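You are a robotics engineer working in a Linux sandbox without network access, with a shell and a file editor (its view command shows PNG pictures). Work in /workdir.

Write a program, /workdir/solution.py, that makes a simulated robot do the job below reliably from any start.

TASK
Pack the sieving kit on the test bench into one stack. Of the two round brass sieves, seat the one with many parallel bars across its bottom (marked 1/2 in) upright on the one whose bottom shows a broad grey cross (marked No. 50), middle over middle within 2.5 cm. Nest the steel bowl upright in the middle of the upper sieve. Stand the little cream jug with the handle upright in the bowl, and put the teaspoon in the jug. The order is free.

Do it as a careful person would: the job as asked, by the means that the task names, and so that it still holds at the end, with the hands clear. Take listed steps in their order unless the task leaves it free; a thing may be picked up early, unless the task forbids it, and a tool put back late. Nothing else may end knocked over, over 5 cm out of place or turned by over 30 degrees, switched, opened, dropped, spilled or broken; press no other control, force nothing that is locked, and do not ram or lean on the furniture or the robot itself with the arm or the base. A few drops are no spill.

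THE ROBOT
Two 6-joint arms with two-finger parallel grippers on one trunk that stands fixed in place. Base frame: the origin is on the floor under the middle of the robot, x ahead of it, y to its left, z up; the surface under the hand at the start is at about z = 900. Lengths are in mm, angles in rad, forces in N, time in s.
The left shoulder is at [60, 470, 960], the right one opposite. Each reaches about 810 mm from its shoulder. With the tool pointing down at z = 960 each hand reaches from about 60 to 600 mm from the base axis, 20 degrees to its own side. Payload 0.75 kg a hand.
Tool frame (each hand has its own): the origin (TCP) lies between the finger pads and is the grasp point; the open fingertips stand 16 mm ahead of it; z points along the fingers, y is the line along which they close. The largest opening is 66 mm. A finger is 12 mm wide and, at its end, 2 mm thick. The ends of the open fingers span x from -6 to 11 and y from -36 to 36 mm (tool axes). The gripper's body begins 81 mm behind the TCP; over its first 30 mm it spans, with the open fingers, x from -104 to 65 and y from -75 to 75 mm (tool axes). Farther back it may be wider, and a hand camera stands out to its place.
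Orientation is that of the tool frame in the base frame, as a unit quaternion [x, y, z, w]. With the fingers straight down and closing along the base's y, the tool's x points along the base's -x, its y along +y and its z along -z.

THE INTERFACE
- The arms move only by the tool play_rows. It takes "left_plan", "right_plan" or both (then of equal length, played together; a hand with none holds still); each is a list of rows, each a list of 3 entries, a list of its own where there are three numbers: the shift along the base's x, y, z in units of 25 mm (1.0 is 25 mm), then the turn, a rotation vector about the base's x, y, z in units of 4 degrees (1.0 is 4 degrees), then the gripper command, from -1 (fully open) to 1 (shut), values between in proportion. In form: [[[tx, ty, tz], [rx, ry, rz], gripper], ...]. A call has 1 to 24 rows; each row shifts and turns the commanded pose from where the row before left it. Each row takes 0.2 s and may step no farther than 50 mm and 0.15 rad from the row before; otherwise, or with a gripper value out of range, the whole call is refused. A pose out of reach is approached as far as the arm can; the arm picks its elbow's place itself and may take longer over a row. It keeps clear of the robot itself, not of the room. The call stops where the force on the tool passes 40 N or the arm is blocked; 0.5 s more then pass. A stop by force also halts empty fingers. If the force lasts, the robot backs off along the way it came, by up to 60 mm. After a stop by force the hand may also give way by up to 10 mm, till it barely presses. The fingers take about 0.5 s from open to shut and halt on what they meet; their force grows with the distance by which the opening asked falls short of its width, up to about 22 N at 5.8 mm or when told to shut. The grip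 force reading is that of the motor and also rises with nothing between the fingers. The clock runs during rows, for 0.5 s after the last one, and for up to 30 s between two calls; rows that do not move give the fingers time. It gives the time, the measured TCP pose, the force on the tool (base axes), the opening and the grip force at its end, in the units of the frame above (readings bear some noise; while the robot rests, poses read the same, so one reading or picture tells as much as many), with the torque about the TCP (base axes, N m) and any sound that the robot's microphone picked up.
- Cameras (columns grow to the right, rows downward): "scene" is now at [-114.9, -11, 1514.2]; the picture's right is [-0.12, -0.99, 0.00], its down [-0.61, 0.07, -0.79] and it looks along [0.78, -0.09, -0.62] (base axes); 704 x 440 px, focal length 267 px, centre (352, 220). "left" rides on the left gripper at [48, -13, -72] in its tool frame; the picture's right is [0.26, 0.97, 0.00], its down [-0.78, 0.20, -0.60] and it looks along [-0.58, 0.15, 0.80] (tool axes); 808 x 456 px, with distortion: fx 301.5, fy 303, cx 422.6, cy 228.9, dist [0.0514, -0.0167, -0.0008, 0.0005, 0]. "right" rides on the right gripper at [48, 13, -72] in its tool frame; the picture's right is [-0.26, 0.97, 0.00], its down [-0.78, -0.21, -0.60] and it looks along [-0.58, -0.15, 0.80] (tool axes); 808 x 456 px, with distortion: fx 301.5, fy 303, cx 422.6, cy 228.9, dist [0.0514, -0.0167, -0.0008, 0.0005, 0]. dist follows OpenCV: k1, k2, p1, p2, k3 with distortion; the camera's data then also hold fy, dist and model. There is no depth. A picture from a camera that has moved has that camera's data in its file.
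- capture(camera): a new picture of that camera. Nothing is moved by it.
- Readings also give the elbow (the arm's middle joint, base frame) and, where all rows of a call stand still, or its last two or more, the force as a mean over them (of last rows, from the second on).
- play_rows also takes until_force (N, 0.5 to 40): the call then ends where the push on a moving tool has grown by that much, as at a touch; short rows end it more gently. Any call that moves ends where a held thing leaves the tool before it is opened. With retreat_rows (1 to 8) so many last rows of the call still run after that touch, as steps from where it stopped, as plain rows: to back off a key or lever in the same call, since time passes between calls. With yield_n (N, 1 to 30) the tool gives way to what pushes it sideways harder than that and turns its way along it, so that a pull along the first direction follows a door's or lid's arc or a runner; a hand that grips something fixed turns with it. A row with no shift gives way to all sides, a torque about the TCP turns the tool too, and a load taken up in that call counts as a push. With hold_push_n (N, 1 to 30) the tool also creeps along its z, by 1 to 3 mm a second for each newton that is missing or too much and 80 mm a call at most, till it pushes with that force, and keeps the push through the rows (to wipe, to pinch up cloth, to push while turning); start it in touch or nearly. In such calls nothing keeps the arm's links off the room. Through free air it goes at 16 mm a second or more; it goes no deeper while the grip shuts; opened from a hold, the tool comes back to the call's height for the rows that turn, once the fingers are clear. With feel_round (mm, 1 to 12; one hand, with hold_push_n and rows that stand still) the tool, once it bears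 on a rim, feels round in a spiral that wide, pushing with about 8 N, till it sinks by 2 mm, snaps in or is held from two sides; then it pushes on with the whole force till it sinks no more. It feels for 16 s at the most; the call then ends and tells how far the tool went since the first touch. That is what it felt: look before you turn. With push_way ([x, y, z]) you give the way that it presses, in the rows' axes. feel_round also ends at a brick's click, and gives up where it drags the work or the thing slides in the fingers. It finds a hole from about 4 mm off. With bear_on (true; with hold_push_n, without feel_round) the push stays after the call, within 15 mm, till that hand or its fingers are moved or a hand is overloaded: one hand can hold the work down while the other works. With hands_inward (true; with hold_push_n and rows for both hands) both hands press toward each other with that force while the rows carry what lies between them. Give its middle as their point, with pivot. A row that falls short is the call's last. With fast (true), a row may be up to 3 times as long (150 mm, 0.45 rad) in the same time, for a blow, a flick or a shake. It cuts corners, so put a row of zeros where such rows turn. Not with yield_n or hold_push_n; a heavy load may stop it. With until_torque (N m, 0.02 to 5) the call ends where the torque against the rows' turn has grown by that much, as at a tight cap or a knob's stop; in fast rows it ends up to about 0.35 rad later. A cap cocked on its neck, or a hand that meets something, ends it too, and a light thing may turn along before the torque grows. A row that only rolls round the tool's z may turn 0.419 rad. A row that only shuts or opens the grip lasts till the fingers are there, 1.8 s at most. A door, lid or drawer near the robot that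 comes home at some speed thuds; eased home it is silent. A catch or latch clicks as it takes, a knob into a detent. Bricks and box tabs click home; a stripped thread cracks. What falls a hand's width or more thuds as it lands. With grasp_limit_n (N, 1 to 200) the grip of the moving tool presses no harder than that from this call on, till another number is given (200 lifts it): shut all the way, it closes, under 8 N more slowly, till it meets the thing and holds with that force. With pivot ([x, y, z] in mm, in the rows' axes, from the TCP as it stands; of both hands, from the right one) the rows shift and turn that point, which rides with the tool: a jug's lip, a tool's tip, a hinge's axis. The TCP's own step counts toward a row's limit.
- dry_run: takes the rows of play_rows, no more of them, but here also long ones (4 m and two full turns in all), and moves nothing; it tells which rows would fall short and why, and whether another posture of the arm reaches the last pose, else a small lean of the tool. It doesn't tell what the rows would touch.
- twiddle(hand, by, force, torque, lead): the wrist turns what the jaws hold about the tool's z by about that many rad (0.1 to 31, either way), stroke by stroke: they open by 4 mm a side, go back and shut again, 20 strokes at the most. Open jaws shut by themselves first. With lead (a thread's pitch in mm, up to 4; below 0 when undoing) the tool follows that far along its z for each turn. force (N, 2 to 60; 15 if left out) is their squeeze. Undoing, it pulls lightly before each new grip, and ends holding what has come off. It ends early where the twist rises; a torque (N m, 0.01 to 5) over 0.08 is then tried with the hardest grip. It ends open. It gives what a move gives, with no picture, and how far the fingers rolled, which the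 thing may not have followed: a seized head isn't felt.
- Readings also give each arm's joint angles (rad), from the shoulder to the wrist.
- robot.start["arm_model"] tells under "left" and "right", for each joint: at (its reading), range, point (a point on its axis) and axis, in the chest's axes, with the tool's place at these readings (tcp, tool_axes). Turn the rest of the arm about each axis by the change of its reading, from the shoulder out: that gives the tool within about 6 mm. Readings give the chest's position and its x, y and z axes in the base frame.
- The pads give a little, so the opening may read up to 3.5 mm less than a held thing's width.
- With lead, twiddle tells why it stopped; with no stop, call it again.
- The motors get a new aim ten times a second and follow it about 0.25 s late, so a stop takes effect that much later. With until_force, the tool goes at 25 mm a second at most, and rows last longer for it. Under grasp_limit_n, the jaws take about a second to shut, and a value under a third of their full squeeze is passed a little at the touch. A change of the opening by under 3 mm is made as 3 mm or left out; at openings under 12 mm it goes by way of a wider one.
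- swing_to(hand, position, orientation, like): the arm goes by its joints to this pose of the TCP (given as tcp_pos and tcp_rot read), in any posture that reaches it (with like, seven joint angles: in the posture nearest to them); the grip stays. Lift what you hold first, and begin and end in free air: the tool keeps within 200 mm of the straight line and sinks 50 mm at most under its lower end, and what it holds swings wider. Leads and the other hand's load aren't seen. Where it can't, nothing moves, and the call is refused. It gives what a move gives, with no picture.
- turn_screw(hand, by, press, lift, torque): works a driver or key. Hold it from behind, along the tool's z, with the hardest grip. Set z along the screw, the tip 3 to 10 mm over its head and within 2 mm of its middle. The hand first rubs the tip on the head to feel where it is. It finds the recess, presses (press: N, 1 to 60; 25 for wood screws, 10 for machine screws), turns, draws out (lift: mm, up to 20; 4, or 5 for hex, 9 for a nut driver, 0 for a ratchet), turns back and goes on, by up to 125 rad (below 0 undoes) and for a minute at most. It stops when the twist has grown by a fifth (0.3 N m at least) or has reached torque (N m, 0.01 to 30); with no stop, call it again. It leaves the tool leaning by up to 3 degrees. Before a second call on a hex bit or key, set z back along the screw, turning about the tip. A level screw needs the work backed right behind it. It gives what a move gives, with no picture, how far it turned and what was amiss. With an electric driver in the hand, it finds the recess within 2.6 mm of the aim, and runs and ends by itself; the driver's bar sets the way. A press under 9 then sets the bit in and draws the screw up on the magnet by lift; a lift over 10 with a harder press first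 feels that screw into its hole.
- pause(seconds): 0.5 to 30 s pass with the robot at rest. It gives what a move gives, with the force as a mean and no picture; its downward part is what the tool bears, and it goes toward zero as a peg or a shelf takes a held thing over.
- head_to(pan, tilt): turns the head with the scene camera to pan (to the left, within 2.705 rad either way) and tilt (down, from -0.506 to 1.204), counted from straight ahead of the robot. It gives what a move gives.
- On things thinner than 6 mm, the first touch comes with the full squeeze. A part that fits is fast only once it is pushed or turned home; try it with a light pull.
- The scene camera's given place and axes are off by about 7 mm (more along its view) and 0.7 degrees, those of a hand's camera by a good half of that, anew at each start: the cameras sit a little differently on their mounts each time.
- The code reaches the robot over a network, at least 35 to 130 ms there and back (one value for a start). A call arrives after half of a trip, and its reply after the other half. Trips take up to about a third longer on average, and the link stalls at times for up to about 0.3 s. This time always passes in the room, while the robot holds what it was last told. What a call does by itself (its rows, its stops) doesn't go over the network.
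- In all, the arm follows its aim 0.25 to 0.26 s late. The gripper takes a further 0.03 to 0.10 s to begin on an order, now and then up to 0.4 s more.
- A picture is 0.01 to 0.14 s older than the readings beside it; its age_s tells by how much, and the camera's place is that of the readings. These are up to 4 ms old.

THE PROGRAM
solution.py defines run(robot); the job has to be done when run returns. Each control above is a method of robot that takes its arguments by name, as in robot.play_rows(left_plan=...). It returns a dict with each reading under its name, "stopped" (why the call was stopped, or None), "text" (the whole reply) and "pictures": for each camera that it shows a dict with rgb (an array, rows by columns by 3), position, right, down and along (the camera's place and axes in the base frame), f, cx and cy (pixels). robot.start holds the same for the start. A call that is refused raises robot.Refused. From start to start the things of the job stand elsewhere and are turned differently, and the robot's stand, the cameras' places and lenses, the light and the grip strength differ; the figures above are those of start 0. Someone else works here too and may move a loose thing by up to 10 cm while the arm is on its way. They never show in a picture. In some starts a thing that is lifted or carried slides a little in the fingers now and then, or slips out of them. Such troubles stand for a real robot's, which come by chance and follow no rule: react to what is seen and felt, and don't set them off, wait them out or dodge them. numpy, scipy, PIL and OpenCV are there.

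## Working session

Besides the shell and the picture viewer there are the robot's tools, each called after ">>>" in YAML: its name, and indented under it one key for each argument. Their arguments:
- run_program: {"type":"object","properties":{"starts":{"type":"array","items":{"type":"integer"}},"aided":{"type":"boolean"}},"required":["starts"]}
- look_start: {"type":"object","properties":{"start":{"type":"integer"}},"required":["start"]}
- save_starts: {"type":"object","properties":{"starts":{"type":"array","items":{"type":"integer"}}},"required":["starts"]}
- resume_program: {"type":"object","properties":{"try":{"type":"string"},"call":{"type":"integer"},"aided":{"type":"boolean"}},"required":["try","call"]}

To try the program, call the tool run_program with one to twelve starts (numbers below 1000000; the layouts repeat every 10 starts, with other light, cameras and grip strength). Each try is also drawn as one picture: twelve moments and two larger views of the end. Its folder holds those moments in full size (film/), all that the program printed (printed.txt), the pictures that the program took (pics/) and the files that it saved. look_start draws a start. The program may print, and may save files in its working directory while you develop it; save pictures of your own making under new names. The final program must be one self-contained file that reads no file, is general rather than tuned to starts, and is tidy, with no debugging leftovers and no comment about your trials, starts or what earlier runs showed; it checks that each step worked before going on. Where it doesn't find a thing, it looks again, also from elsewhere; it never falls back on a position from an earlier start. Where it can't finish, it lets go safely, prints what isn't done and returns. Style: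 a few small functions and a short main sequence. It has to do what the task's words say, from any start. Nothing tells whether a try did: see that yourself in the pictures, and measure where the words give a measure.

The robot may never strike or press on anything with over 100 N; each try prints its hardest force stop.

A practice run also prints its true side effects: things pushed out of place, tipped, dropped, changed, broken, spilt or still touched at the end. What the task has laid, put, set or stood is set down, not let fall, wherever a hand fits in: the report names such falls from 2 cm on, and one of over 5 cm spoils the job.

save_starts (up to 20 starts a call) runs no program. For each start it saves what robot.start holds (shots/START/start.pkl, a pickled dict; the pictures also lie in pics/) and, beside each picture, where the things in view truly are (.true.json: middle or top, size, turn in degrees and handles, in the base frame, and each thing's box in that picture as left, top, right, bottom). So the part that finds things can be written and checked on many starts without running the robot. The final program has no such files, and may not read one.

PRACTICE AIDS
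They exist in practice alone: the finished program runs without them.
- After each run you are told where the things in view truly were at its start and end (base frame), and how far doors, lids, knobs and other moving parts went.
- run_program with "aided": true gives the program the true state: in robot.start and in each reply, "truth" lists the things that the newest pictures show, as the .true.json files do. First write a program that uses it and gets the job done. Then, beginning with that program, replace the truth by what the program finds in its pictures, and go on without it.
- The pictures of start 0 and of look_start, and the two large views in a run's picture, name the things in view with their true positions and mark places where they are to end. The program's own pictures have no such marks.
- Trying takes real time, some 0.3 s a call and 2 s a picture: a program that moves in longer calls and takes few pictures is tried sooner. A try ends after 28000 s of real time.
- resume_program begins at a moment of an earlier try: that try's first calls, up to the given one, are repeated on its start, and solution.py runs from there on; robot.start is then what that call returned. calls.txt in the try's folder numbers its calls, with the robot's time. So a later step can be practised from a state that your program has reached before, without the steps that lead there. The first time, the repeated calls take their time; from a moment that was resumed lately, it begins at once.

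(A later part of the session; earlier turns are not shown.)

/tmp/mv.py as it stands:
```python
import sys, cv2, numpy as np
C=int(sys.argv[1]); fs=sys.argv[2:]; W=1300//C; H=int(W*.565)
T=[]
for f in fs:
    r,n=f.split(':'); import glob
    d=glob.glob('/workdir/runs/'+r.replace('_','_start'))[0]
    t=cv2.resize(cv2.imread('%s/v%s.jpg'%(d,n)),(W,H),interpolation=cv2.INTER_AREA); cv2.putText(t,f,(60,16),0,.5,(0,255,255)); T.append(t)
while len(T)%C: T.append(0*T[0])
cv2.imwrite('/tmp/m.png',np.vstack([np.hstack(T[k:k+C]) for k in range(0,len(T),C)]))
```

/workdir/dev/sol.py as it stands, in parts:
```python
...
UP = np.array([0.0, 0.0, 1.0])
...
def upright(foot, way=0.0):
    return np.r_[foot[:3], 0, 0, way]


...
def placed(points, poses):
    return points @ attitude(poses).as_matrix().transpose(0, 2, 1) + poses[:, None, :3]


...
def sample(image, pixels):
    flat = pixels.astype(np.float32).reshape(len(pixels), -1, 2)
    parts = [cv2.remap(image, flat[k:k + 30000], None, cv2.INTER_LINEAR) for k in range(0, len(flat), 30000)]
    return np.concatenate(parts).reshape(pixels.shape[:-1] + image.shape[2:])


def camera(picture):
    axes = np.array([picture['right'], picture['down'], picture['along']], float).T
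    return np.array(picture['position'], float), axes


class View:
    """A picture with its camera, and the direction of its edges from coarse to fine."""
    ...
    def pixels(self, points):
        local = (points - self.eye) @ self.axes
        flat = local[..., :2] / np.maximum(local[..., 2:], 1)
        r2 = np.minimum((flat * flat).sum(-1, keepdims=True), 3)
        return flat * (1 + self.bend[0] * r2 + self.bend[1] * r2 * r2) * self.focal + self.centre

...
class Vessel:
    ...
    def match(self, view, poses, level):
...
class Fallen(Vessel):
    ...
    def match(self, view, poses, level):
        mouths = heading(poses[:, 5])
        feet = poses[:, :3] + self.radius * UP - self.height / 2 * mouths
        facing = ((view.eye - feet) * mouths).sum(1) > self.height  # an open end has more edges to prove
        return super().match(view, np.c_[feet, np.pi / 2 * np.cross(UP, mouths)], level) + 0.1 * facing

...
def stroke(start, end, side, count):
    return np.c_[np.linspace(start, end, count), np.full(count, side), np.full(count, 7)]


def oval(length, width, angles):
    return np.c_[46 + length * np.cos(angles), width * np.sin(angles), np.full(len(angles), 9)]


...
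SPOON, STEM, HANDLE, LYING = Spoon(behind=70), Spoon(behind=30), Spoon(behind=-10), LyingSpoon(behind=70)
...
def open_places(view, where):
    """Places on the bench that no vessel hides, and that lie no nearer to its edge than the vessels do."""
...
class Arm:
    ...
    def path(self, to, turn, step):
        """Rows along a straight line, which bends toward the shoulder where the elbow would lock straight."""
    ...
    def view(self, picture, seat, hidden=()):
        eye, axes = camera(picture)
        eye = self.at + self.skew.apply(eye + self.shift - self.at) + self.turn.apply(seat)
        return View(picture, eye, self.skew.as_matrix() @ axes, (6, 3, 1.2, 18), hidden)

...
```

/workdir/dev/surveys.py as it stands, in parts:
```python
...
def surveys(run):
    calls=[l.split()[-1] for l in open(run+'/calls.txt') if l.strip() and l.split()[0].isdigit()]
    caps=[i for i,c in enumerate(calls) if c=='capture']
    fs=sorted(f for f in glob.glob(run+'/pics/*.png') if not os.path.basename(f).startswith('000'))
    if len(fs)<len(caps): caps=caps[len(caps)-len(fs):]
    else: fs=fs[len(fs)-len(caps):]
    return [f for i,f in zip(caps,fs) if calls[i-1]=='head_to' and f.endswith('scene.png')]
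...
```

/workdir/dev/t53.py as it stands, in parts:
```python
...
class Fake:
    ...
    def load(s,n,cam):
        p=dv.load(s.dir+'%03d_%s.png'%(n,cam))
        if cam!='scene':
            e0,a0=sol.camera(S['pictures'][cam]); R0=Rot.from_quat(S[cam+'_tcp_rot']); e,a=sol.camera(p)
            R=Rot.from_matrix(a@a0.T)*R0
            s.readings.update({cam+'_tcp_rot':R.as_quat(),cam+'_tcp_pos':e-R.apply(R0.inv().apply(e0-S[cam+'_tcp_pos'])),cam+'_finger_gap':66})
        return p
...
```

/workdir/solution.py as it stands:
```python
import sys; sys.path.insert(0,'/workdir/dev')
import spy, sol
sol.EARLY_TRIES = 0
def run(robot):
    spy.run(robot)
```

View /tmp/m.png

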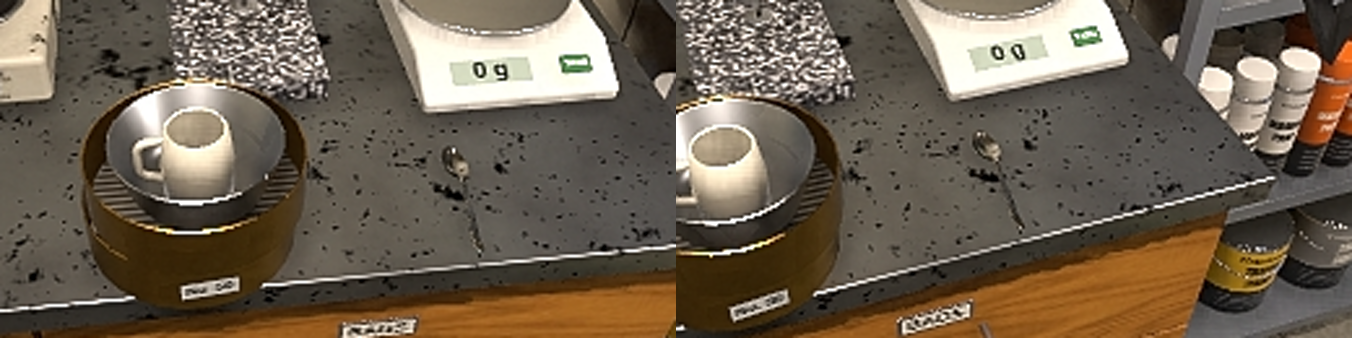

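```bash
cd /workdir/dev; cat > t69.py <<'E'
"""components of the spoon score for the best candidates, for weighing offline"""
import sys,pickle,numpy as np,cv2
sys.path.insert(0,'/workdir/dev'); import sol,dv
from sol import *
from multiprocessing import Pool
SH={s.name:s for s in (sol.CROSS,sol.BARS,sol.BOWL,sol.JUG)}
def f(c):
    cv2.setNumThreads(1)
    fn,t,w=c; p=dv.load(fn); view=sol.View(p,*sol.camera(p),(2,1.2,.7,8)); where={SH[k]:w[k] for k in w}
    ground = np.log(cv2.medianBlur(view.rgb, 21) + np.float32(8))
    change = np.log(cv2.GaussianBlur(view.rgb.astype(np.float32), (0, 0), 0.5) + 8) - ground
    warmth = np.clip(cv2.GaussianBlur(change[..., 0] - change[..., 2], (0, 0), 0.7) / 0.15, 0, 1)
    shine = np.clip(change.mean(2) / 0.25, warmth, 1)
    marks = np.clip(-change.mean(2) / 0.4, shine, 1)
    scoop = np.r_[oval(17, 10, np.linspace(0, 5.65, 10)), stroke(36, 56, 0, 3)]
    around = np.r_[stroke(-66, 10, 13, 8), stroke(-66, 10, -13, 8), stroke(-100, -82, 0, 3), oval(35, 24, np.linspace(-2.2, 2.2, 11))]
    places, out = open_places(view, where), []
    for way in np.radians(np.arange(0, 360, 5)):
        def seen(image, points, poses): return sample(image, view.pixels(placed(points, upright(0 * UP, way)[None]) + poses[:, None, :3]))
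        line = seen((shine + warmth) / 2, stroke(-66, 18, 0, 12), places).mean(1)
        best = np.argsort(-line)[:1500]
        poses = places[best] + upright(0 * UP, way)
        shade = seen(ground, around, poses)
        C=np.c_[line[best], seen(shine, scoop, poses).mean(1), seen(marks, around, poses).mean(1), np.abs(shade - np.median(shade, 1)[:, None]).mean((1, 2)), SPOON.match(view, poses, 1),
                seen(shine,np.r_[stroke(-130,-82,0,6),stroke(82,130,0,6)],poses).mean(1), seen(marks,stroke(-66,18,0,12),poses).mean(1), seen(warmth,scoop,poses).mean(1)]
        s=C[:,0]+C[:,1]-3*C[:,2]-C[:,3]+C[:,4]; k=np.argsort(-s)[:150]
        out.append(np.c_[poses[k][:,[0,1,5]],C[k]])
    return fn,t,np.concatenate(out).astype(np.float32)
if __name__=='__main__':
    D=pickle.load(open('spoonset.pkl','rb'))
    with Pool(2) as P: pickle.dump(P.map(f,D),open('/tmp/spoonC.pkl','wb'))
E
python3 t69.py; cat > t70.py <<'E'
import pickle,numpy as np
R=pickle.load(open('/tmp/spoonC.pkl','rb'))
def ev(w):
    M=[]
    for fn,t,A in R:
        s=A[:,3:]@np.array(w,np.float32); d=np.hypot(A[:,0]-t[0],A[:,1]-t[1]); a=np.abs((np.degrees(A[:,2])-t[2]+180)%360-180)
        ok=(d<36)&(a<12); bad=(d>50)|(a>20)
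        M.append((s[ok].max() if ok.any() else -9)-s[bad].max())
    M=np.array(M); return np.sort(M)[:8].round(2),np.percentile(M,[10,50]).round(2)
for w in([1,1,-3,-1,1,0,0,0],[1,1,-3,-1,1,-1,0,0],[1,1,-3,-1,1,-.5,0,0],[1,1,-3,-1,1,-2,0,0],[1,1,-2,-1,1,-1,0,0],[.7,1,-3,-1,1,-1,.3,0],[.5,1,-3,-1,1,-1,.5,0],[1,.5,-3,-1,1,-1,0,.5],[1,1,-3,-1,1.5,-1,0,0],[1,1,-3,-1,2,-1,0,0]): print(w,*ev(w))
E
python3 t70.py
```

```text
[1, 1, -3, -1, 1, 0, 0, 0] [-9.71 -0.69  0.03  0.08  0.12  0.15  0.17  0.17] [0.29 0.57]
[1, 1, -3, -1, 1, -1, 0, 0] [-9.47 -0.78 -0.07 -0.04 -0.02  0.02  0.04  0.05] [0.22 0.59]
[1, 1, -3, -1, 1, -0.5, 0, 0] [-9.54 -0.73 -0.02  0.05  0.06  0.12  0.15  0.16] [0.28 0.58]
[1, 1, -3, -1, 1, -2, 0, 0] [-9.44 -1.04 -0.24 -0.24 -0.21 -0.19 -0.19 -0.18] [0.06 0.58]
[1, 1, -2, -1, 1, -1, 0, 0] [-9.94 -1.01 -0.17 -0.14 -0.1  -0.08 -0.07 -0.06] [0.1  0.51]
[0.7, 1, -3, -1, 1, -1, 0.3, 0] [-9.47 -0.73 -0.16 -0.11 -0.1  -0.07 -0.07 -0.03] [0.18 0.59]
[0.5, 1, -3, -1, 1, -1, 0.5, 0] [-9.47 -0.7  -0.25 -0.18 -0.17 -0.15 -0.11 -0.08] [0.18 0.59]
[1, 0.5, -3, -1, 1, -1, 0, 0.5] [-9.47 -0.84 -0.11  0.    0.04  0.05  0.07  0.08] [0.18 0.56]
[1, 1, -3, -1, 1.5, -1, 0, 0] [-9.56 -0.89 -0.07 -0.03  0.02  0.05  0.07  0.1 ] [0.28 0.64]
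[1, 1, -3, -1, 2, -1, 0, 0] [-9.65 -1.   -0.09 -0.01  0.01  0.02  0.06  0.08] [0.29 0.68]
```

```bash
cd /workdir; grep -E "scan \[.*1/2" runs/082_start252/notes.txt | head -2 | cut -c1-130;  grep -E "scan \[.*1/2" runs/076_start247/notes.txt | head -2| cut -c1-130; grep -E "scan \[.*bowl" runs/076_start242/notes.txt | sed -n 2,3p| cut -c1-130; python3 /tmp/mv.py 2 082_247:124r 082_247:127r
```

```text
    scan ['s4'] 1/2 in sieve q0.79 [473 207 900]  lean [0 0 0] ERR [-7 -3  0] true [480 210 900] tilt 0 yaw 0.0
    scan ['s27'] 1/2 in sieve q0.70 [502 183 900]  lean [0 0 0] ERR [-10  -4   0] true [512 187 900] tilt 0 yaw 3.0
    scan ['s4'] 1/2 in sieve q0.77 [452 261 900]  lean [0 0 0] ERR [-3 -5  0] true [455 266 900] tilt 0 yaw 178.0
    scan ['s27'] 1/2 in sieve q0.79 [483 260 900]  lean [0 0 0] ERR [-5 -5  0] true [488 265 900] tilt 0 yaw 178.0
    scan ['s40'] bowl q0.67 [ 423 -392  900]  lean [0 0 0] ERR [-15   4   0] true [ 438 -396  900] tilt 0 yaw 172.0
    scan ['s63'] bowl q0.58 [ 443 -446  900]  lean [0 0 0] ERR [-14   5   0] true [ 457 -451  900] tilt 0 yaw 172.0
```

View /tmp/m.png

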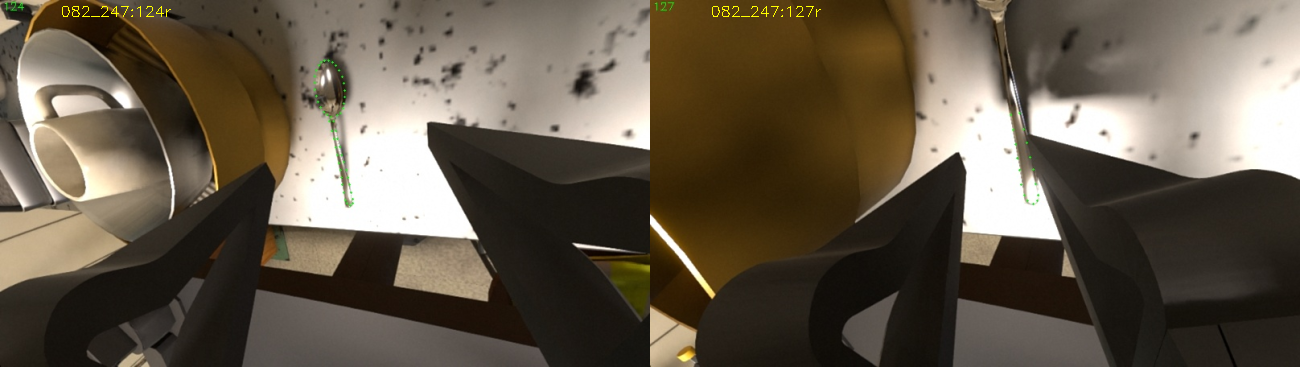

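```bash
cd /workdir; awk 'length>120' dev/sol.py; python3 -m pyflakes dev/sol.py 2>&1 | head; cp dev/sol.py dev/sol_v12.py; cp dev/sol.py solution.py; diff dev/sol_v11.py solution.py | grep -c '^[<>]'
```

```text
python3.13: No module named pyflakes
153
```

>>> run_program:
  starts: [250,251,253,254,255,256]

```text
start 250: the program ran to its end; ended at 236 s after 159 calls; force stops 0; side effects: none; picture: runs/083_start250/film.png
truly, at the start (base frame, mm): test sieve middle [447.0, 255.0, 926.0], turned 179.0 degrees; test sieve middle [450.0, 13.0, 926.0], turned 0.0 degrees; weighing bowl middle [445.0, -297.0, 930.0], turned 0.0 degrees; creamer jug middle [412.0, -200.0, 937.0], turned 0.0 degrees; teaspoon middle [410.0, -115.0, 907.0], turned 0.0 degrees; bench balance tare key middle [549.0, -405.0, 938.0], slid to -0.0 (shut 0.0, open 3.0); hot plate dial middle [584.0, 235.0, 939.0], turned to 0.0 degrees (shut 0.0, open 140.0); gauge plunger middle [655.0, -50.0, 1093.0], slid to -0.0 (shut 0.0, open 75.0)
truly, at the end (base frame, mm): test sieve middle [446.0, 13.0, 978.0], turned 142.0 degrees; test sieve middle [450.0, 13.0, 926.0], turned 0.0 degrees; weighing bowl middle [444.0, 13.0, 986.0], turned 7.0 degrees; creamer jug middle [451.0, 17.0, 997.0], turned 18.0 degrees; teaspoon middle [448.0, 26.0, 1022.0], turned -113.0 degrees; pan of damp stone middle [410.0, 490.0, 952.0], turned -87.0 degrees; pan of damp stone middle [410.0, 490.0, 917.0], turned -90.0 degrees; tin of asphalt binder middle [410.0, 660.0, 927.0], turned 0.0 degrees; sample cup middle [560.0, 490.0, 955.0], turned 0.0 degrees; bench balance tare key middle [549.0, -405.0, 938.0], slid to -0.0 (shut 0.0, open 3.0); asphalt core middle [410.0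, 770.0, 931.0], turned 0.0 degrees; sample oven door middle [495.0, 823.0, 1137.0], turned to 0.0 degrees (shut 0.0, open 110.0)
truly, parts that move: bench balance tare key slides from 0 (shut) to 3 (open) mm: -0 at the start, -0 to -0 on the way, -0 at the end; hot plate dial turns from 0 (shut) to 140 (open) degrees: 0 at the start, 0 to 0 on the way, 0 at the end; gauge plunger slides from 0 (shut) to 75 (open) mm: -0 at the start, -0 to -0 on the way, -0 at the end; sample oven power switch turns from -12 (shut) to 12 (open) degrees: -12 at the start, -12 to -12 on the way, -12 at the end; sample oven door turns from 0 (shut) to 110 (open) degrees: 0 at the start, 0 to 0 on the way, 0 at the end; bags drawer slides from 0 (shut) to 368 (open) mm: 0 at the start, 0 to 0 on the way, 0 at the end

start 251: the program ran to its end; ended at 522 s after 359 calls; force stops 0; side effects: none; picture: runs/083_start251/film.png
truly, at the start (base frame, mm): test sieve middle [427.0, 249.0, 926.0], turned 179.0 degrees; test sieve middle [430.0, 30.0, 926.0], turned 0.0 degrees; weighing bowl middle [400.0, -377.0, 930.0], turned -115.0 degrees; creamer jug middle [381.0, -224.0, 937.0], turned 3.0 degrees; teaspoon middle [410.0, -115.0, 907.0], turned 0.0 degrees; pan of damp stone middle [410.0, 490.0, 952.0], turned -87.0 degrees; pan of damp stone middle [410.0, 490.0, 917.0], turned -90.0 degrees; tin of asphalt binder middle [410.0, 660.0, 927.0], turned 0.0 degrees; sample cup middle [560.0, 490.0, 955.0], turned 0.0 degrees; asphalt core middle [410.0, 770.0, 931.0], turned 0.0 degrees; bench balance tare key middle [549.0, -405.0, 938.0], slid to -0.0 (shut 0.0, open 3.0); gauge plunger middle [655.0, -50.0, 1093.0], slid to -0.0 (shut 0.0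, open 75.0); sample oven door middle [495.0, 823.0, 1137.0], turned to 0.0 degrees (shut 0.0, open 110.0); hot plate dial middle [584.0, 235.0, 939.0], turned to 0.0 degrees (shut 0.0, open 140.0)
truly, at the end (base frame, mm): test sieve middle [428.0, 27.0, 978.0], turned 162.0 degrees; test sieve middle [430.0, 30.0, 926.0], turned 0.0 degrees; weighing bowl middle [433.0, 30.0, 986.0], turned -92.0 degrees; creamer jug middle [440.0, 33.0, 997.0], turned 10.0 degrees; teaspoon middle [426.0, 17.0, 1023.0], turned 86.0 degrees; pan of damp stone middle [410.0, 490.0, 952.0], turned -87.0 degrees; pan of damp stone middle [410.0, 490.0, 917.0], turned -90.0 degrees; tin of asphalt binder middle [410.0, 660.0, 927.0], turned 0.0 degrees; sample cup middle [560.0, 490.0, 955.0], turned 0.0 degrees; bench balance tare key middle [549.0, -405.0, 938.0], slid to -0.0 (shut 0.0, open 3.0); sample oven door middle [495.0, 823.0, 1137.0], turned to 0.0 degrees (shut 0.0, open 110.0)
truly, parts that move: bench balance tare key slides from 0 (shut) to 3 (open) mm: -0 at the start, -0 to -0 on the way, -0 at the end; gauge plunger slides from 0 (shut) to 75 (open) mm: -0 at the start, -0 to -0 on the way, -0 at the end; sample oven door turns from 0 (shut) to 110 (open) degrees: 0 at the start, 0 to 0 on the way, 0 at the end; hot plate dial turns from 0 (shut) to 140 (open) degrees: 0 at the start, 0 to 0 on the way, 0 at the end; bags drawer slides from 0 (shut) to 368 (open) mm: 0 at the start, 0 to 0 on the way, 0 at the end; sample oven power switch turns from -12 (shut) to 12 (open) degrees: -12 at the start, -12 to -12 on the way, -12 at the end
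Looking again: the 1/2 in sieve is not to be seen
Looking again: stopped in row 7 (right hand): the held thing left the tool; the commanded pose is now the measured one
Looking again: stopped in row 3 (right hand): the held thing left the tool; the commanded pose is now the measured one
Looking again: the jug is not to be seen

start 253: the program ran to its end; ended at 456 s after 291 calls; force stops 0; side effects: creamer jug tipped; creamer jug was dropped, not set down; creamer jug was let fall 5 cm into its place; picture: runs/083_start253/film.png
truly, at the start (base frame, mm): test sieve middle [451.0, 265.0, 926.0], turned -89.0 degrees; test sieve middle [401.0, 28.0, 926.0], turned 98.0 degrees; weighing bowl middle [445.0, -297.0, 930.0], turned 0.0 degrees; creamer jug middle [412.0, -200.0, 937.0], turned 0.0 degrees; teaspoon middle [427.0, -114.0, 907.0], turned -2.0 degrees; gauge plunger middle [655.0, -50.0, 1093.0], slid to -0.0 (shut 0.0, open 75.0); bench balance tare key middle [549.0, -405.0, 938.0], slid to -0.0 (shut 0.0, open 3.0); hot plate dial middle [584.0, 235.0, 939.0], turned to 0.0 degrees (shut 0.0, open 140.0)
truly, at the end (base frame, mm): test sieve middle [398.0, 25.0, 978.0], turned -99.0 degrees; test sieve middle [401.0, 28.0, 926.0], turned 97.0 degrees; weighing bowl middle [407.0, 26.0, 986.0], turned 39.0 degrees; creamer jug middle [407.0, 32.0, 1003.0], turned -49.0 degrees; teaspoon middle [436.0, 53.0, 1001.0], turned -146.0 degrees; pan of damp stone middle [410.0, 490.0, 952.0], turned -87.0 degrees; pan of damp stone middle [410.0, 490.0, 917.0], turned -90.0 degrees; sample cup middle [560.0, 490.0, 955.0], turned 0.0 degrees; bench balance tare key middle [549.0, -405.0, 938.0], slid to -0.0 (shut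 0.0, open 3.0)
truly, parts that move: gauge plunger slides from 0 (shut) to 75 (open) mm: -0 at the start, -0 to -0 on the way, -0 at the end; bench balance tare key slides from 0 (shut) to 3 (open) mm: -0 at the start, -0 to -0 on the way, -0 at the end; hot plate dial turns from 0 (shut) to 140 (open) degrees: 0 at the start, 0 to 0 on the way, 0 at the end; sample oven power switch turns from -12 (shut) to 12 (open) degrees: -12 at the start, -12 to -12 on the way, -12 at the end; sample oven door turns from 0 (shut) to 110 (open) degrees: 0 at the start, 0 to 0 on the way, 0 at the end; bags drawer slides from 0 (shut) to 368 (open) mm: 0 at the start, 0 to 0 on the way, 0 at the end; discs drawer slides from 0 (shut) to 368 (open) mm: 0 at the start, 0 to 0 on the way, 0 at the end
Looking again: stopped in row 13 (right hand): the held thing left the tool; the commanded pose is now the measured one
Looking again: the fallen jug is not to be seen
Looking again: the fallen jug is not to be seen
Looking again: the fallen jug is not to be seen
Looking again: the fallen jug is not to be seen
Looking again: the fallen jug is not to be seen
Looking again: the fallen jug is not to be seen
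Looking again: the fallen jug is not to be seen
Looking again: the fallen jug is not to be seen
Looking again: the fallen jug is not to be seen
Looking again: the fallen jug is not to be seen
Looking again: the fallen jug is not to be seen
Looking again: the fallen jug is not to be seen
Looking again: the fallen jug is not to be seen
Looking again: the fallen jug is not to be seen
Looking again: the fallen jug is not to be seen
Looking again: the fallen jug is not to be seen
Not done: the jug has not been seen in the bowl
Not done: the teaspoon has not been seen in the jug

start 254: the program ran to its end; ended at 237 s after 161 calls; force stops 0; side effects: none; picture: runs/083_start254/film.png
truly, at the start (base frame, mm): test sieve middle [530.0, 260.0, 926.0], turned 0.0 degrees; test sieve middle [496.0, 23.0, 926.0], turned -87.0 degrees; weighing bowl middle [545.0, -297.0, 930.0], turned 0.0 degrees; creamer jug middle [512.0, -200.0, 937.0], turned 0.0 degrees; teaspoon middle [469.0, -138.0, 907.0], turned 180.0 degrees
truly, at the end (base frame, mm): test sieve middle [494.0, 24.0, 978.0], turned -29.0 degrees; test sieve middle [496.0, 23.0, 926.0], turned -87.0 degrees; weighing bowl middle [500.0, 24.0, 986.0], turned 4.0 degrees; creamer jug middle [511.0, 27.0, 997.0], turned 21.0 degrees; teaspoon middle [510.0, 42.0, 1028.0], turned -121.0 degrees; pan of damp stone middle [510.0, 490.0, 952.0], turned -87.0 degrees; pan of damp stone middle [510.0, 490.0, 917.0], turned -90.0 degrees; tin of asphalt binder middle [510.0, 660.0, 927.0], turned 0.0 degrees
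truly, parts that move: hot plate dial turns from 0 (shut) to 140 (open) degrees: 0 at the start, 0 to 0 on the way, 0 at the end; gauge plunger slides from 0 (shut) to 75 (open) mm: -0 at the start, -0 to -0 on the way, -0 at the end; bench balance tare key slides from 0 (shut) to 3 (open) mm: -0 at the start, -0 to -0 on the way, -0 at the end; bags drawer slides from 0 (shut) to 368 (open) mm: 0 at the start, 0 to 0 on the way, 0 at the end; discs drawer slides from 0 (shut) to 368 (open) mm: 0 at the start, 0 to 0 on the way, 0 at the end; sample oven power switch turns from -12 (shut) to 12 (open) degrees: -12 at the start, -12 to -12 on the way, -12 at the end

start 255: the program ran to its end; ended at 242 s after 161 calls; force stops 0; side effects: none; picture: runs/083_start255/film.png
truly, at the start (base frame, mm): test sieve middle [427.0, 200.0, 926.0], turned -90.0 degrees; test sieve middle [423.0, -19.0, 926.0], turned -89.0 degrees; weighing bowl middle [388.0, -403.0, 930.0], turned 41.0 degrees; creamer jug middle [412.0, -250.0, 937.0], turned 0.0 degrees; teaspoon middle [445.0, -174.0, 907.0], turned 171.0 degrees; pan of damp stone middle [410.0, 440.0, 952.0], turned -87.0 degrees; pan of damp stone middle [410.0, 440.0, 917.0], turned -90.0 degrees; tin of asphalt binder middle [410.0, 610.0, 927.0], turned 0.0 degrees; sample cup middle [560.0, 440.0, 955.0], turned 0.0 degrees; sample oven power switch middle [506.0, 665.0, 957.0], turned to -12.0 degrees (shut -12.0, open 12.0); asphalt core middle [410.0, 720.0, 931.0], turned 0.0 degrees; sample oven door middle [495.0, 773.0, 1137.0], turned to 0.0 degrees (shut 0.0, open 110.0); gauge plunger middle [655.0, -100.0, 1093.0], slid to -0.0 (shut 0.0, open 75.0); bench balance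 tare key middle [549.0, -455.0, 938.0], slid to -0.0 (shut 0.0, open 3.0)
truly, at the end (base frame, mm): test sieve middle [418.0, -23.0, 978.0], turned -131.0 degrees; test sieve middle [423.0, -19.0, 926.0], turned -89.0 degrees; weighing bowl middle [417.0, -24.0, 986.0], turned 96.0 degrees; creamer jug middle [425.0, -20.0, 997.0], turned 19.0 degrees; teaspoon middle [422.0, -11.0, 1022.0], turned -117.0 degrees; pan of damp stone middle [410.0, 440.0, 952.0], turned -87.0 degrees; pan of damp stone middle [410.0, 440.0, 917.0], turned -90.0 degrees; tin of asphalt binder middle [410.0, 610.0, 927.0], turned 0.0 degrees; bench balance tare key middle [549.0, -455.0, 938.0], slid to -0.0 (shut 0.0, open 3.0); asphalt core middle [410.0, 720.0, 931.0], turned 0.0 degrees; sample cup middle [560.0, 440.0, 955.0], turned 0.0 degrees; sample oven power switch middle [506.0, 665.0, 957.0], turned to -12.0 degrees (shut -12.0, open 12.0); sample oven door middle [495.0, 773.0, 1137.0], turned to 0.0 degrees (shut 0.0, open 110.0)
truly, parts that move: sample oven power switch turns from -12 (shut) to 12 (open) degrees: -12 at the start, -12 to -12 on the way, -12 at the end; sample oven door turns from 0 (shut) to 110 (open) degrees: 0 at the start, 0 to 0 on the way, 0 at the end; gauge plunger slides from 0 (shut) to 75 (open) mm: -0 at the start, -0 to -0 on the way, -0 at the end; bench balance tare key slides from 0 (shut) to 3 (open) mm: -0 at the start, -0 to -0 on the way, -0 at the end; hot plate dial turns from 0 (shut) to 140 (open) degrees: 0 at the start, 0 to 0 on the way, 0 at the end; bags drawer slides from 0 (shut) to 368 (open) mm: 0 at the start, 0 to 0 on the way, 0 at the end; discs drawer slides from 0 (shut) to 368 (open) mm: 0 at the start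, 0 to 0 on the way, 0 at the end

start 256: the program ran to its end; ended at 238 s after 168 calls; force stops 0; side effects: none; picture: runs/083_start256/film.png
truly, at the start (base frame, mm): test sieve middle [430.0, 210.0, 926.0], turned 0.0 degrees; test sieve middle [421.0, -28.0, 926.0], turned 178.0 degrees; weighing bowl middle [399.0, -454.0, 930.0], turned 146.0 degrees; creamer jug middle [412.0, -250.0, 937.0], turned 0.0 degrees; teaspoon middle [438.0, -176.0, 907.0], turned 1.0 degrees; pan of damp stone middle [410.0, 440.0, 952.0], turned -87.0 degrees; pan of damp stone middle [410.0, 440.0, 917.0], turned -90.0 degrees; tin of asphalt binder middle [410.0, 610.0, 927.0], turned 0.0 degrees; sample cup middle [560.0, 440.0, 955.0], turned 0.0 degrees; sample oven power switch middle [506.0, 665.0, 957.0], turned to -12.0 degrees (shut -12.0, open 12.0); asphalt core middle [410.0, 720.0, 931.0], turned 0.0 degrees; sample oven door middle [495.0, 773.0, 1137.0], turned to 0.0 degrees (shut 0.0, open 110.0); bench balance tare key middle [549.0, -455.0, 938.0], slid to -0.0 (shut 0.0, open 3.0); gauge plunger middle [655.0, -100.0, 1093.0], slid to -0.0 (shut 0.0, open 75.0)
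truly, at the end (base frame, mm): test sieve middle [422.0, -29.0, 978.0], turned -35.0 degrees; test sieve middle [421.0, -28.0, 926.0], turned 178.0 degrees; weighing bowl middle [430.0, -37.0, 986.0], turned -170.0 degrees; creamer jug middle [436.0, -20.0, 997.0], turned 57.0 degrees; teaspoon middle [424.0, -17.0, 1022.0], turned -61.0 degrees; pan of damp stone middle [410.0, 440.0, 952.0], turned -87.0 degrees; pan of damp stone middle [410.0, 440.0, 917.0], turned -90.0 degrees; tin of asphalt binder middle [410.0, 610.0, 927.0], turned 0.0 degrees; bench balance tare key middle [549.0, -455.0, 938.0], slid to -0.0 (shut 0.0, open 3.0); asphalt core middle [410.0, 720.0, 931.0], turned 0.0 degrees; sample cup middle [560.0, 440.0, 955.0], turned 0.0 degrees; sample oven power switch middle [506.0, 665.0, 957.0], turned to -12.0 degrees (shut -12.0, open 12.0); sample oven door middle [495.0, 773.0, 1137.0], turned to 0.0 degrees (shut 0.0, open 110.0)
truly, parts that move: sample oven power switch turns from -12 (shut) to 12 (open) degrees: -12 at the start, -12 to -12 on the way, -12 at the end; sample oven door turns from 0 (shut) to 110 (open) degrees: 0 at the start, 0 to 0 on the way, 0 at the end; bench balance tare key slides from 0 (shut) to 3 (open) mm: -0 at the start, -0 to -0 on the way, -0 at the end; gauge plunger slides from 0 (shut) to 75 (open) mm: -0 at the start, -0 to -0 on the way, -0 at the end; hot plate dial turns from 0 (shut) to 140 (open) degrees: 0 at the start, 0 to 0 on the way, 0 at the end; bags drawer slides from 0 (shut) to 368 (open) mm: 0 at the start, 0 to 0 on the way, 0 at the end; discs drawer slides from 0 (shut) to 368 (open) mm: 0 at the start, 0 to 0 on the way, 0 at the end
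Lifting again: the jug has been moved
```

```bash
cd /workdir; sed -n 125,165p runs/083_start253/calls.txt | tr '\n' ';' | cut -c1-1200; echo; ls runs/083_start253/pics | sed -n 45,75p | tr '\n' ' '; echo; grep -H "left the tool" runs/0[2-8]*/printed.txt runs/0[2-8]*/notes.txt 2>/dev/null | grep -v SETB | grep -E "Looking|^runs/[^:]*: #" | sed -E 's/runs\///; s/the commanded.*one//; s/\/(printed|notes).txt//; s/Looking again: stopped in//; s/the held thing left the tool;//' | cut -c1-130 | grep -v "notes.*Looking" | head -60
```

```text
125 183.2 s capture;126 186.9 s play_rows;127 186.9 s capture;128 187.5 s capture;129 190.2 s play_rows;130 191.2 s play_rows;131 191.2 s capture;132 191.8 s capture;133 193.5 s play_rows;134 193.5 s capture;135 194.9 s play_rows;136 196.0 s play_rows;137 197.2 s play_rows;138 198.2 s play_rows;139 199.8 s play_rows;140 202.3 s play_rows;141 203.3 s play_rows;142 207.1 s play_rows;143 209.9 s play_rows;144 211.3 s play_rows;145 212.5 s play_rows;146 213.7 s play_rows;147 217.0 s play_rows;148 218.2 s head_to;149 218.3 s capture;150 223.9 s play_rows;151 224.9 s play_rows;152 224.9 s capture;153 226.7 s play_rows;154 230.1 s play_rows;155 231.4 s head_to;156 231.4 s capture;157 237.5 s play_rows;158 238.7 s play_rows;159 239.4 s play_rows;160 240.2 s play_rows;161 241.0 s play_rows;162 241.1 s capture;163 242.6 s play_rows;164 246.2 s play_rows;165 247.4 s head_to;

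068_right.json 068_right.png 071_scene.json 071_scene.png 072_left.json 072_left.png 074_left.json 074_left.png 086_scene.json 086_scene.png 087_right.json 087_right.png 090_scene.json 090_scene.png 091_right.json 091_right.png 095_scene.json 095_scene.png 096_right.json 096_right.png 106_scene.json 106_scene.png 108_scene.json 108_scene.png 109_left.json 109_left.png 112_scene.json 112_scene.png 113_right.json 113_right.png 115_right.json 
030_start201: row 1 (left hand):  
030_start201: row 1 (right hand):  
030_start202: row 9 (right hand):  
060_start209: row 5 (left hand):  
063_start213: row 8 (right hand):  
068_start220: row 1 (left hand):  
070_start232: row 9 (right hand):  
070_start234: row 7 (right hand):  
070_start235: row 10 (right hand):  
070_start237: row 7 (left hand):  
070_start237: row 7 (left hand):  
083_start251: row 7 (right hand):  
083_start251: row 3 (right hand):  
083_start253: row 13 (right hand):  
020_start42: #71 l d [ 0  0 90] at [381 196 999] F [-3  3 -2] gap 0.0  the commanded pose is now the  
020_start42: row 7 (left hand):  
020_start42: #95 l d [ 0  0 90] at [ 374  185 1002] F [-1  0 -1] gap 0.0  the commanded pose is now the  
020_start42: row 7 (left hand):  
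020_start42: #185 r d [  0   0 150] at [ 399 -254 1090] F [3 1 2] gap 0.0  the commanded pose is now the  ['heard: thud, thud, thu
020_start42: row 11 (right hand):  
022_start42: #18 r d [  0   0 150] at [ 394 -255 1090] F [ 0 -1 -1] gap 0.0  the commanded pose is now the  ['heard: thud, thud, t
022_start42: row 11 (right hand):  
025_start58: #135 r d [  0   0 150] at [ 405 -251 1071] F [ 0 -1  0] gap 0.0  the commanded pose is now the  ['heard: thud']
025_start58: row 9 (right hand):  
025_start58: #232 r d [  0   0 150] at [ 317 -218  997] F [2 2 2] gap 0.0  the commanded pose is now the  
025_start58: row 7 (right hand):  
026_start58: #18 r d [  0   0 150] at [ 395 -276 1066] F [1 0 0] gap 0.0  the commanded pose is now the  
026_start58: row 9 (right hand):  
050_start202: #20 r d [ 47 -48   9] at [ 435 -304  974] F [-2 -1  1] gap 0.0  the commanded pose is now the   ([410, -241, 925], 8
050_start202: row 7 (right hand):  
050_start202: #44 r d [-16 -26  61] at [ 423 -251  989] F [7 4 4] gap 46.9  the commanded pose is now the   ([392, -270, 937], 0) 
050_start202: row 12 (right hand):  
051_start202: #47 r d [-13 -29  31] at [ 426 -272  982] F [4 2 3] gap 42.8  the commanded pose is now the   ([411, -283, 938], 0) 
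051_start202: row 6 (right hand):  
054_start202: #68 r d [-15 -14  40] at [ 458 -295  992] F [-7 -3 -4] gap 41.1  the commanded pose is now the   ([441, -287, 937], 
054_start202: row 6 (right hand):  
057_start202: #36 r d [  0   0 144] at [ 391 -261 1006] F [1 0 1] gap 0.0  the commanded pose is now the   ([409, -215, 925], 86) 
057_start202: row 7 (right hand):  
057_start202: #117 r d [ -9 -11  29] at [ 439 -218  948] F [-4 -3 -2] gap 58.5  the commanded pose is now the   ([413, -230, 933],
057_start202: row 3 (right hand):  
058_start202: #20 r d [  0   0 145] at [ 393 -259 1010] F [ 1 -1  0] gap 0.0  the commanded pose is now the   ([395, -230, 925], 8
058_start202: row 7 (right hand):  
072_start235: #67 r d [  0   0 195] at [ 434 -234 1014] F [5 2 3] gap 0.0  the commanded pose is now the  
072_start235: row 8 (right hand):  
076_start240: #159 r d [  27 -137    6] at [ 449 -251  963] F [8 4 3] gap 0.0  the commanded pose is now the  
076_start240: row 7 (right hand):  
076_start242: #113 r d [  0   0 145] at [ 394 -258 1054] F [ 2 -1  2] gap 0.0  the commanded pose is now the  
076_start242: row 10 (right hand):  
076_start243: #22 l d [ -46 -196   -1] at [ 340  184 1037] F [-1  3 -2] gap 0.0  the commanded pose is now the  
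076_start243: row 6 (left hand):  
077_start242: #56 r d [  0   0 160] at [ 370 -381 1095] F [4 2 5] gap 0.0  the commanded pose is now the  ['heard: thud, thud']
077_start242: row 11 (right hand):  
082_start241: #175 r d [  0   0 183] at [ 392 -209 1020] F [7 7 5] gap 0.0  the commanded pose is now the  
082_start241: row 10 (right hand):  
```

```bash
cd /workdir; python3 - <<'E'
import cv2,numpy as np,glob,sys
sys.path.insert(0,'dev'); from surveys import surveys
s=surveys('runs/083_start253'); print(s[3:7])
T=[cv2.resize(cv2.imread(f)[130:260,230:450],None,fx=3,fy=3,interpolation=cv2.INTER_CUBIC) for f in (s[4],s[6])]
cv2.imwrite('/tmp/m.png',np.hstack(T))
E
```

```text
['runs/083_start253/pics/144_scene.png', 'runs/083_start253/pics/170_scene.png', 'runs/083_start253/pics/178_scene.png', 'runs/083_start253/pics/189_scene.png']
```

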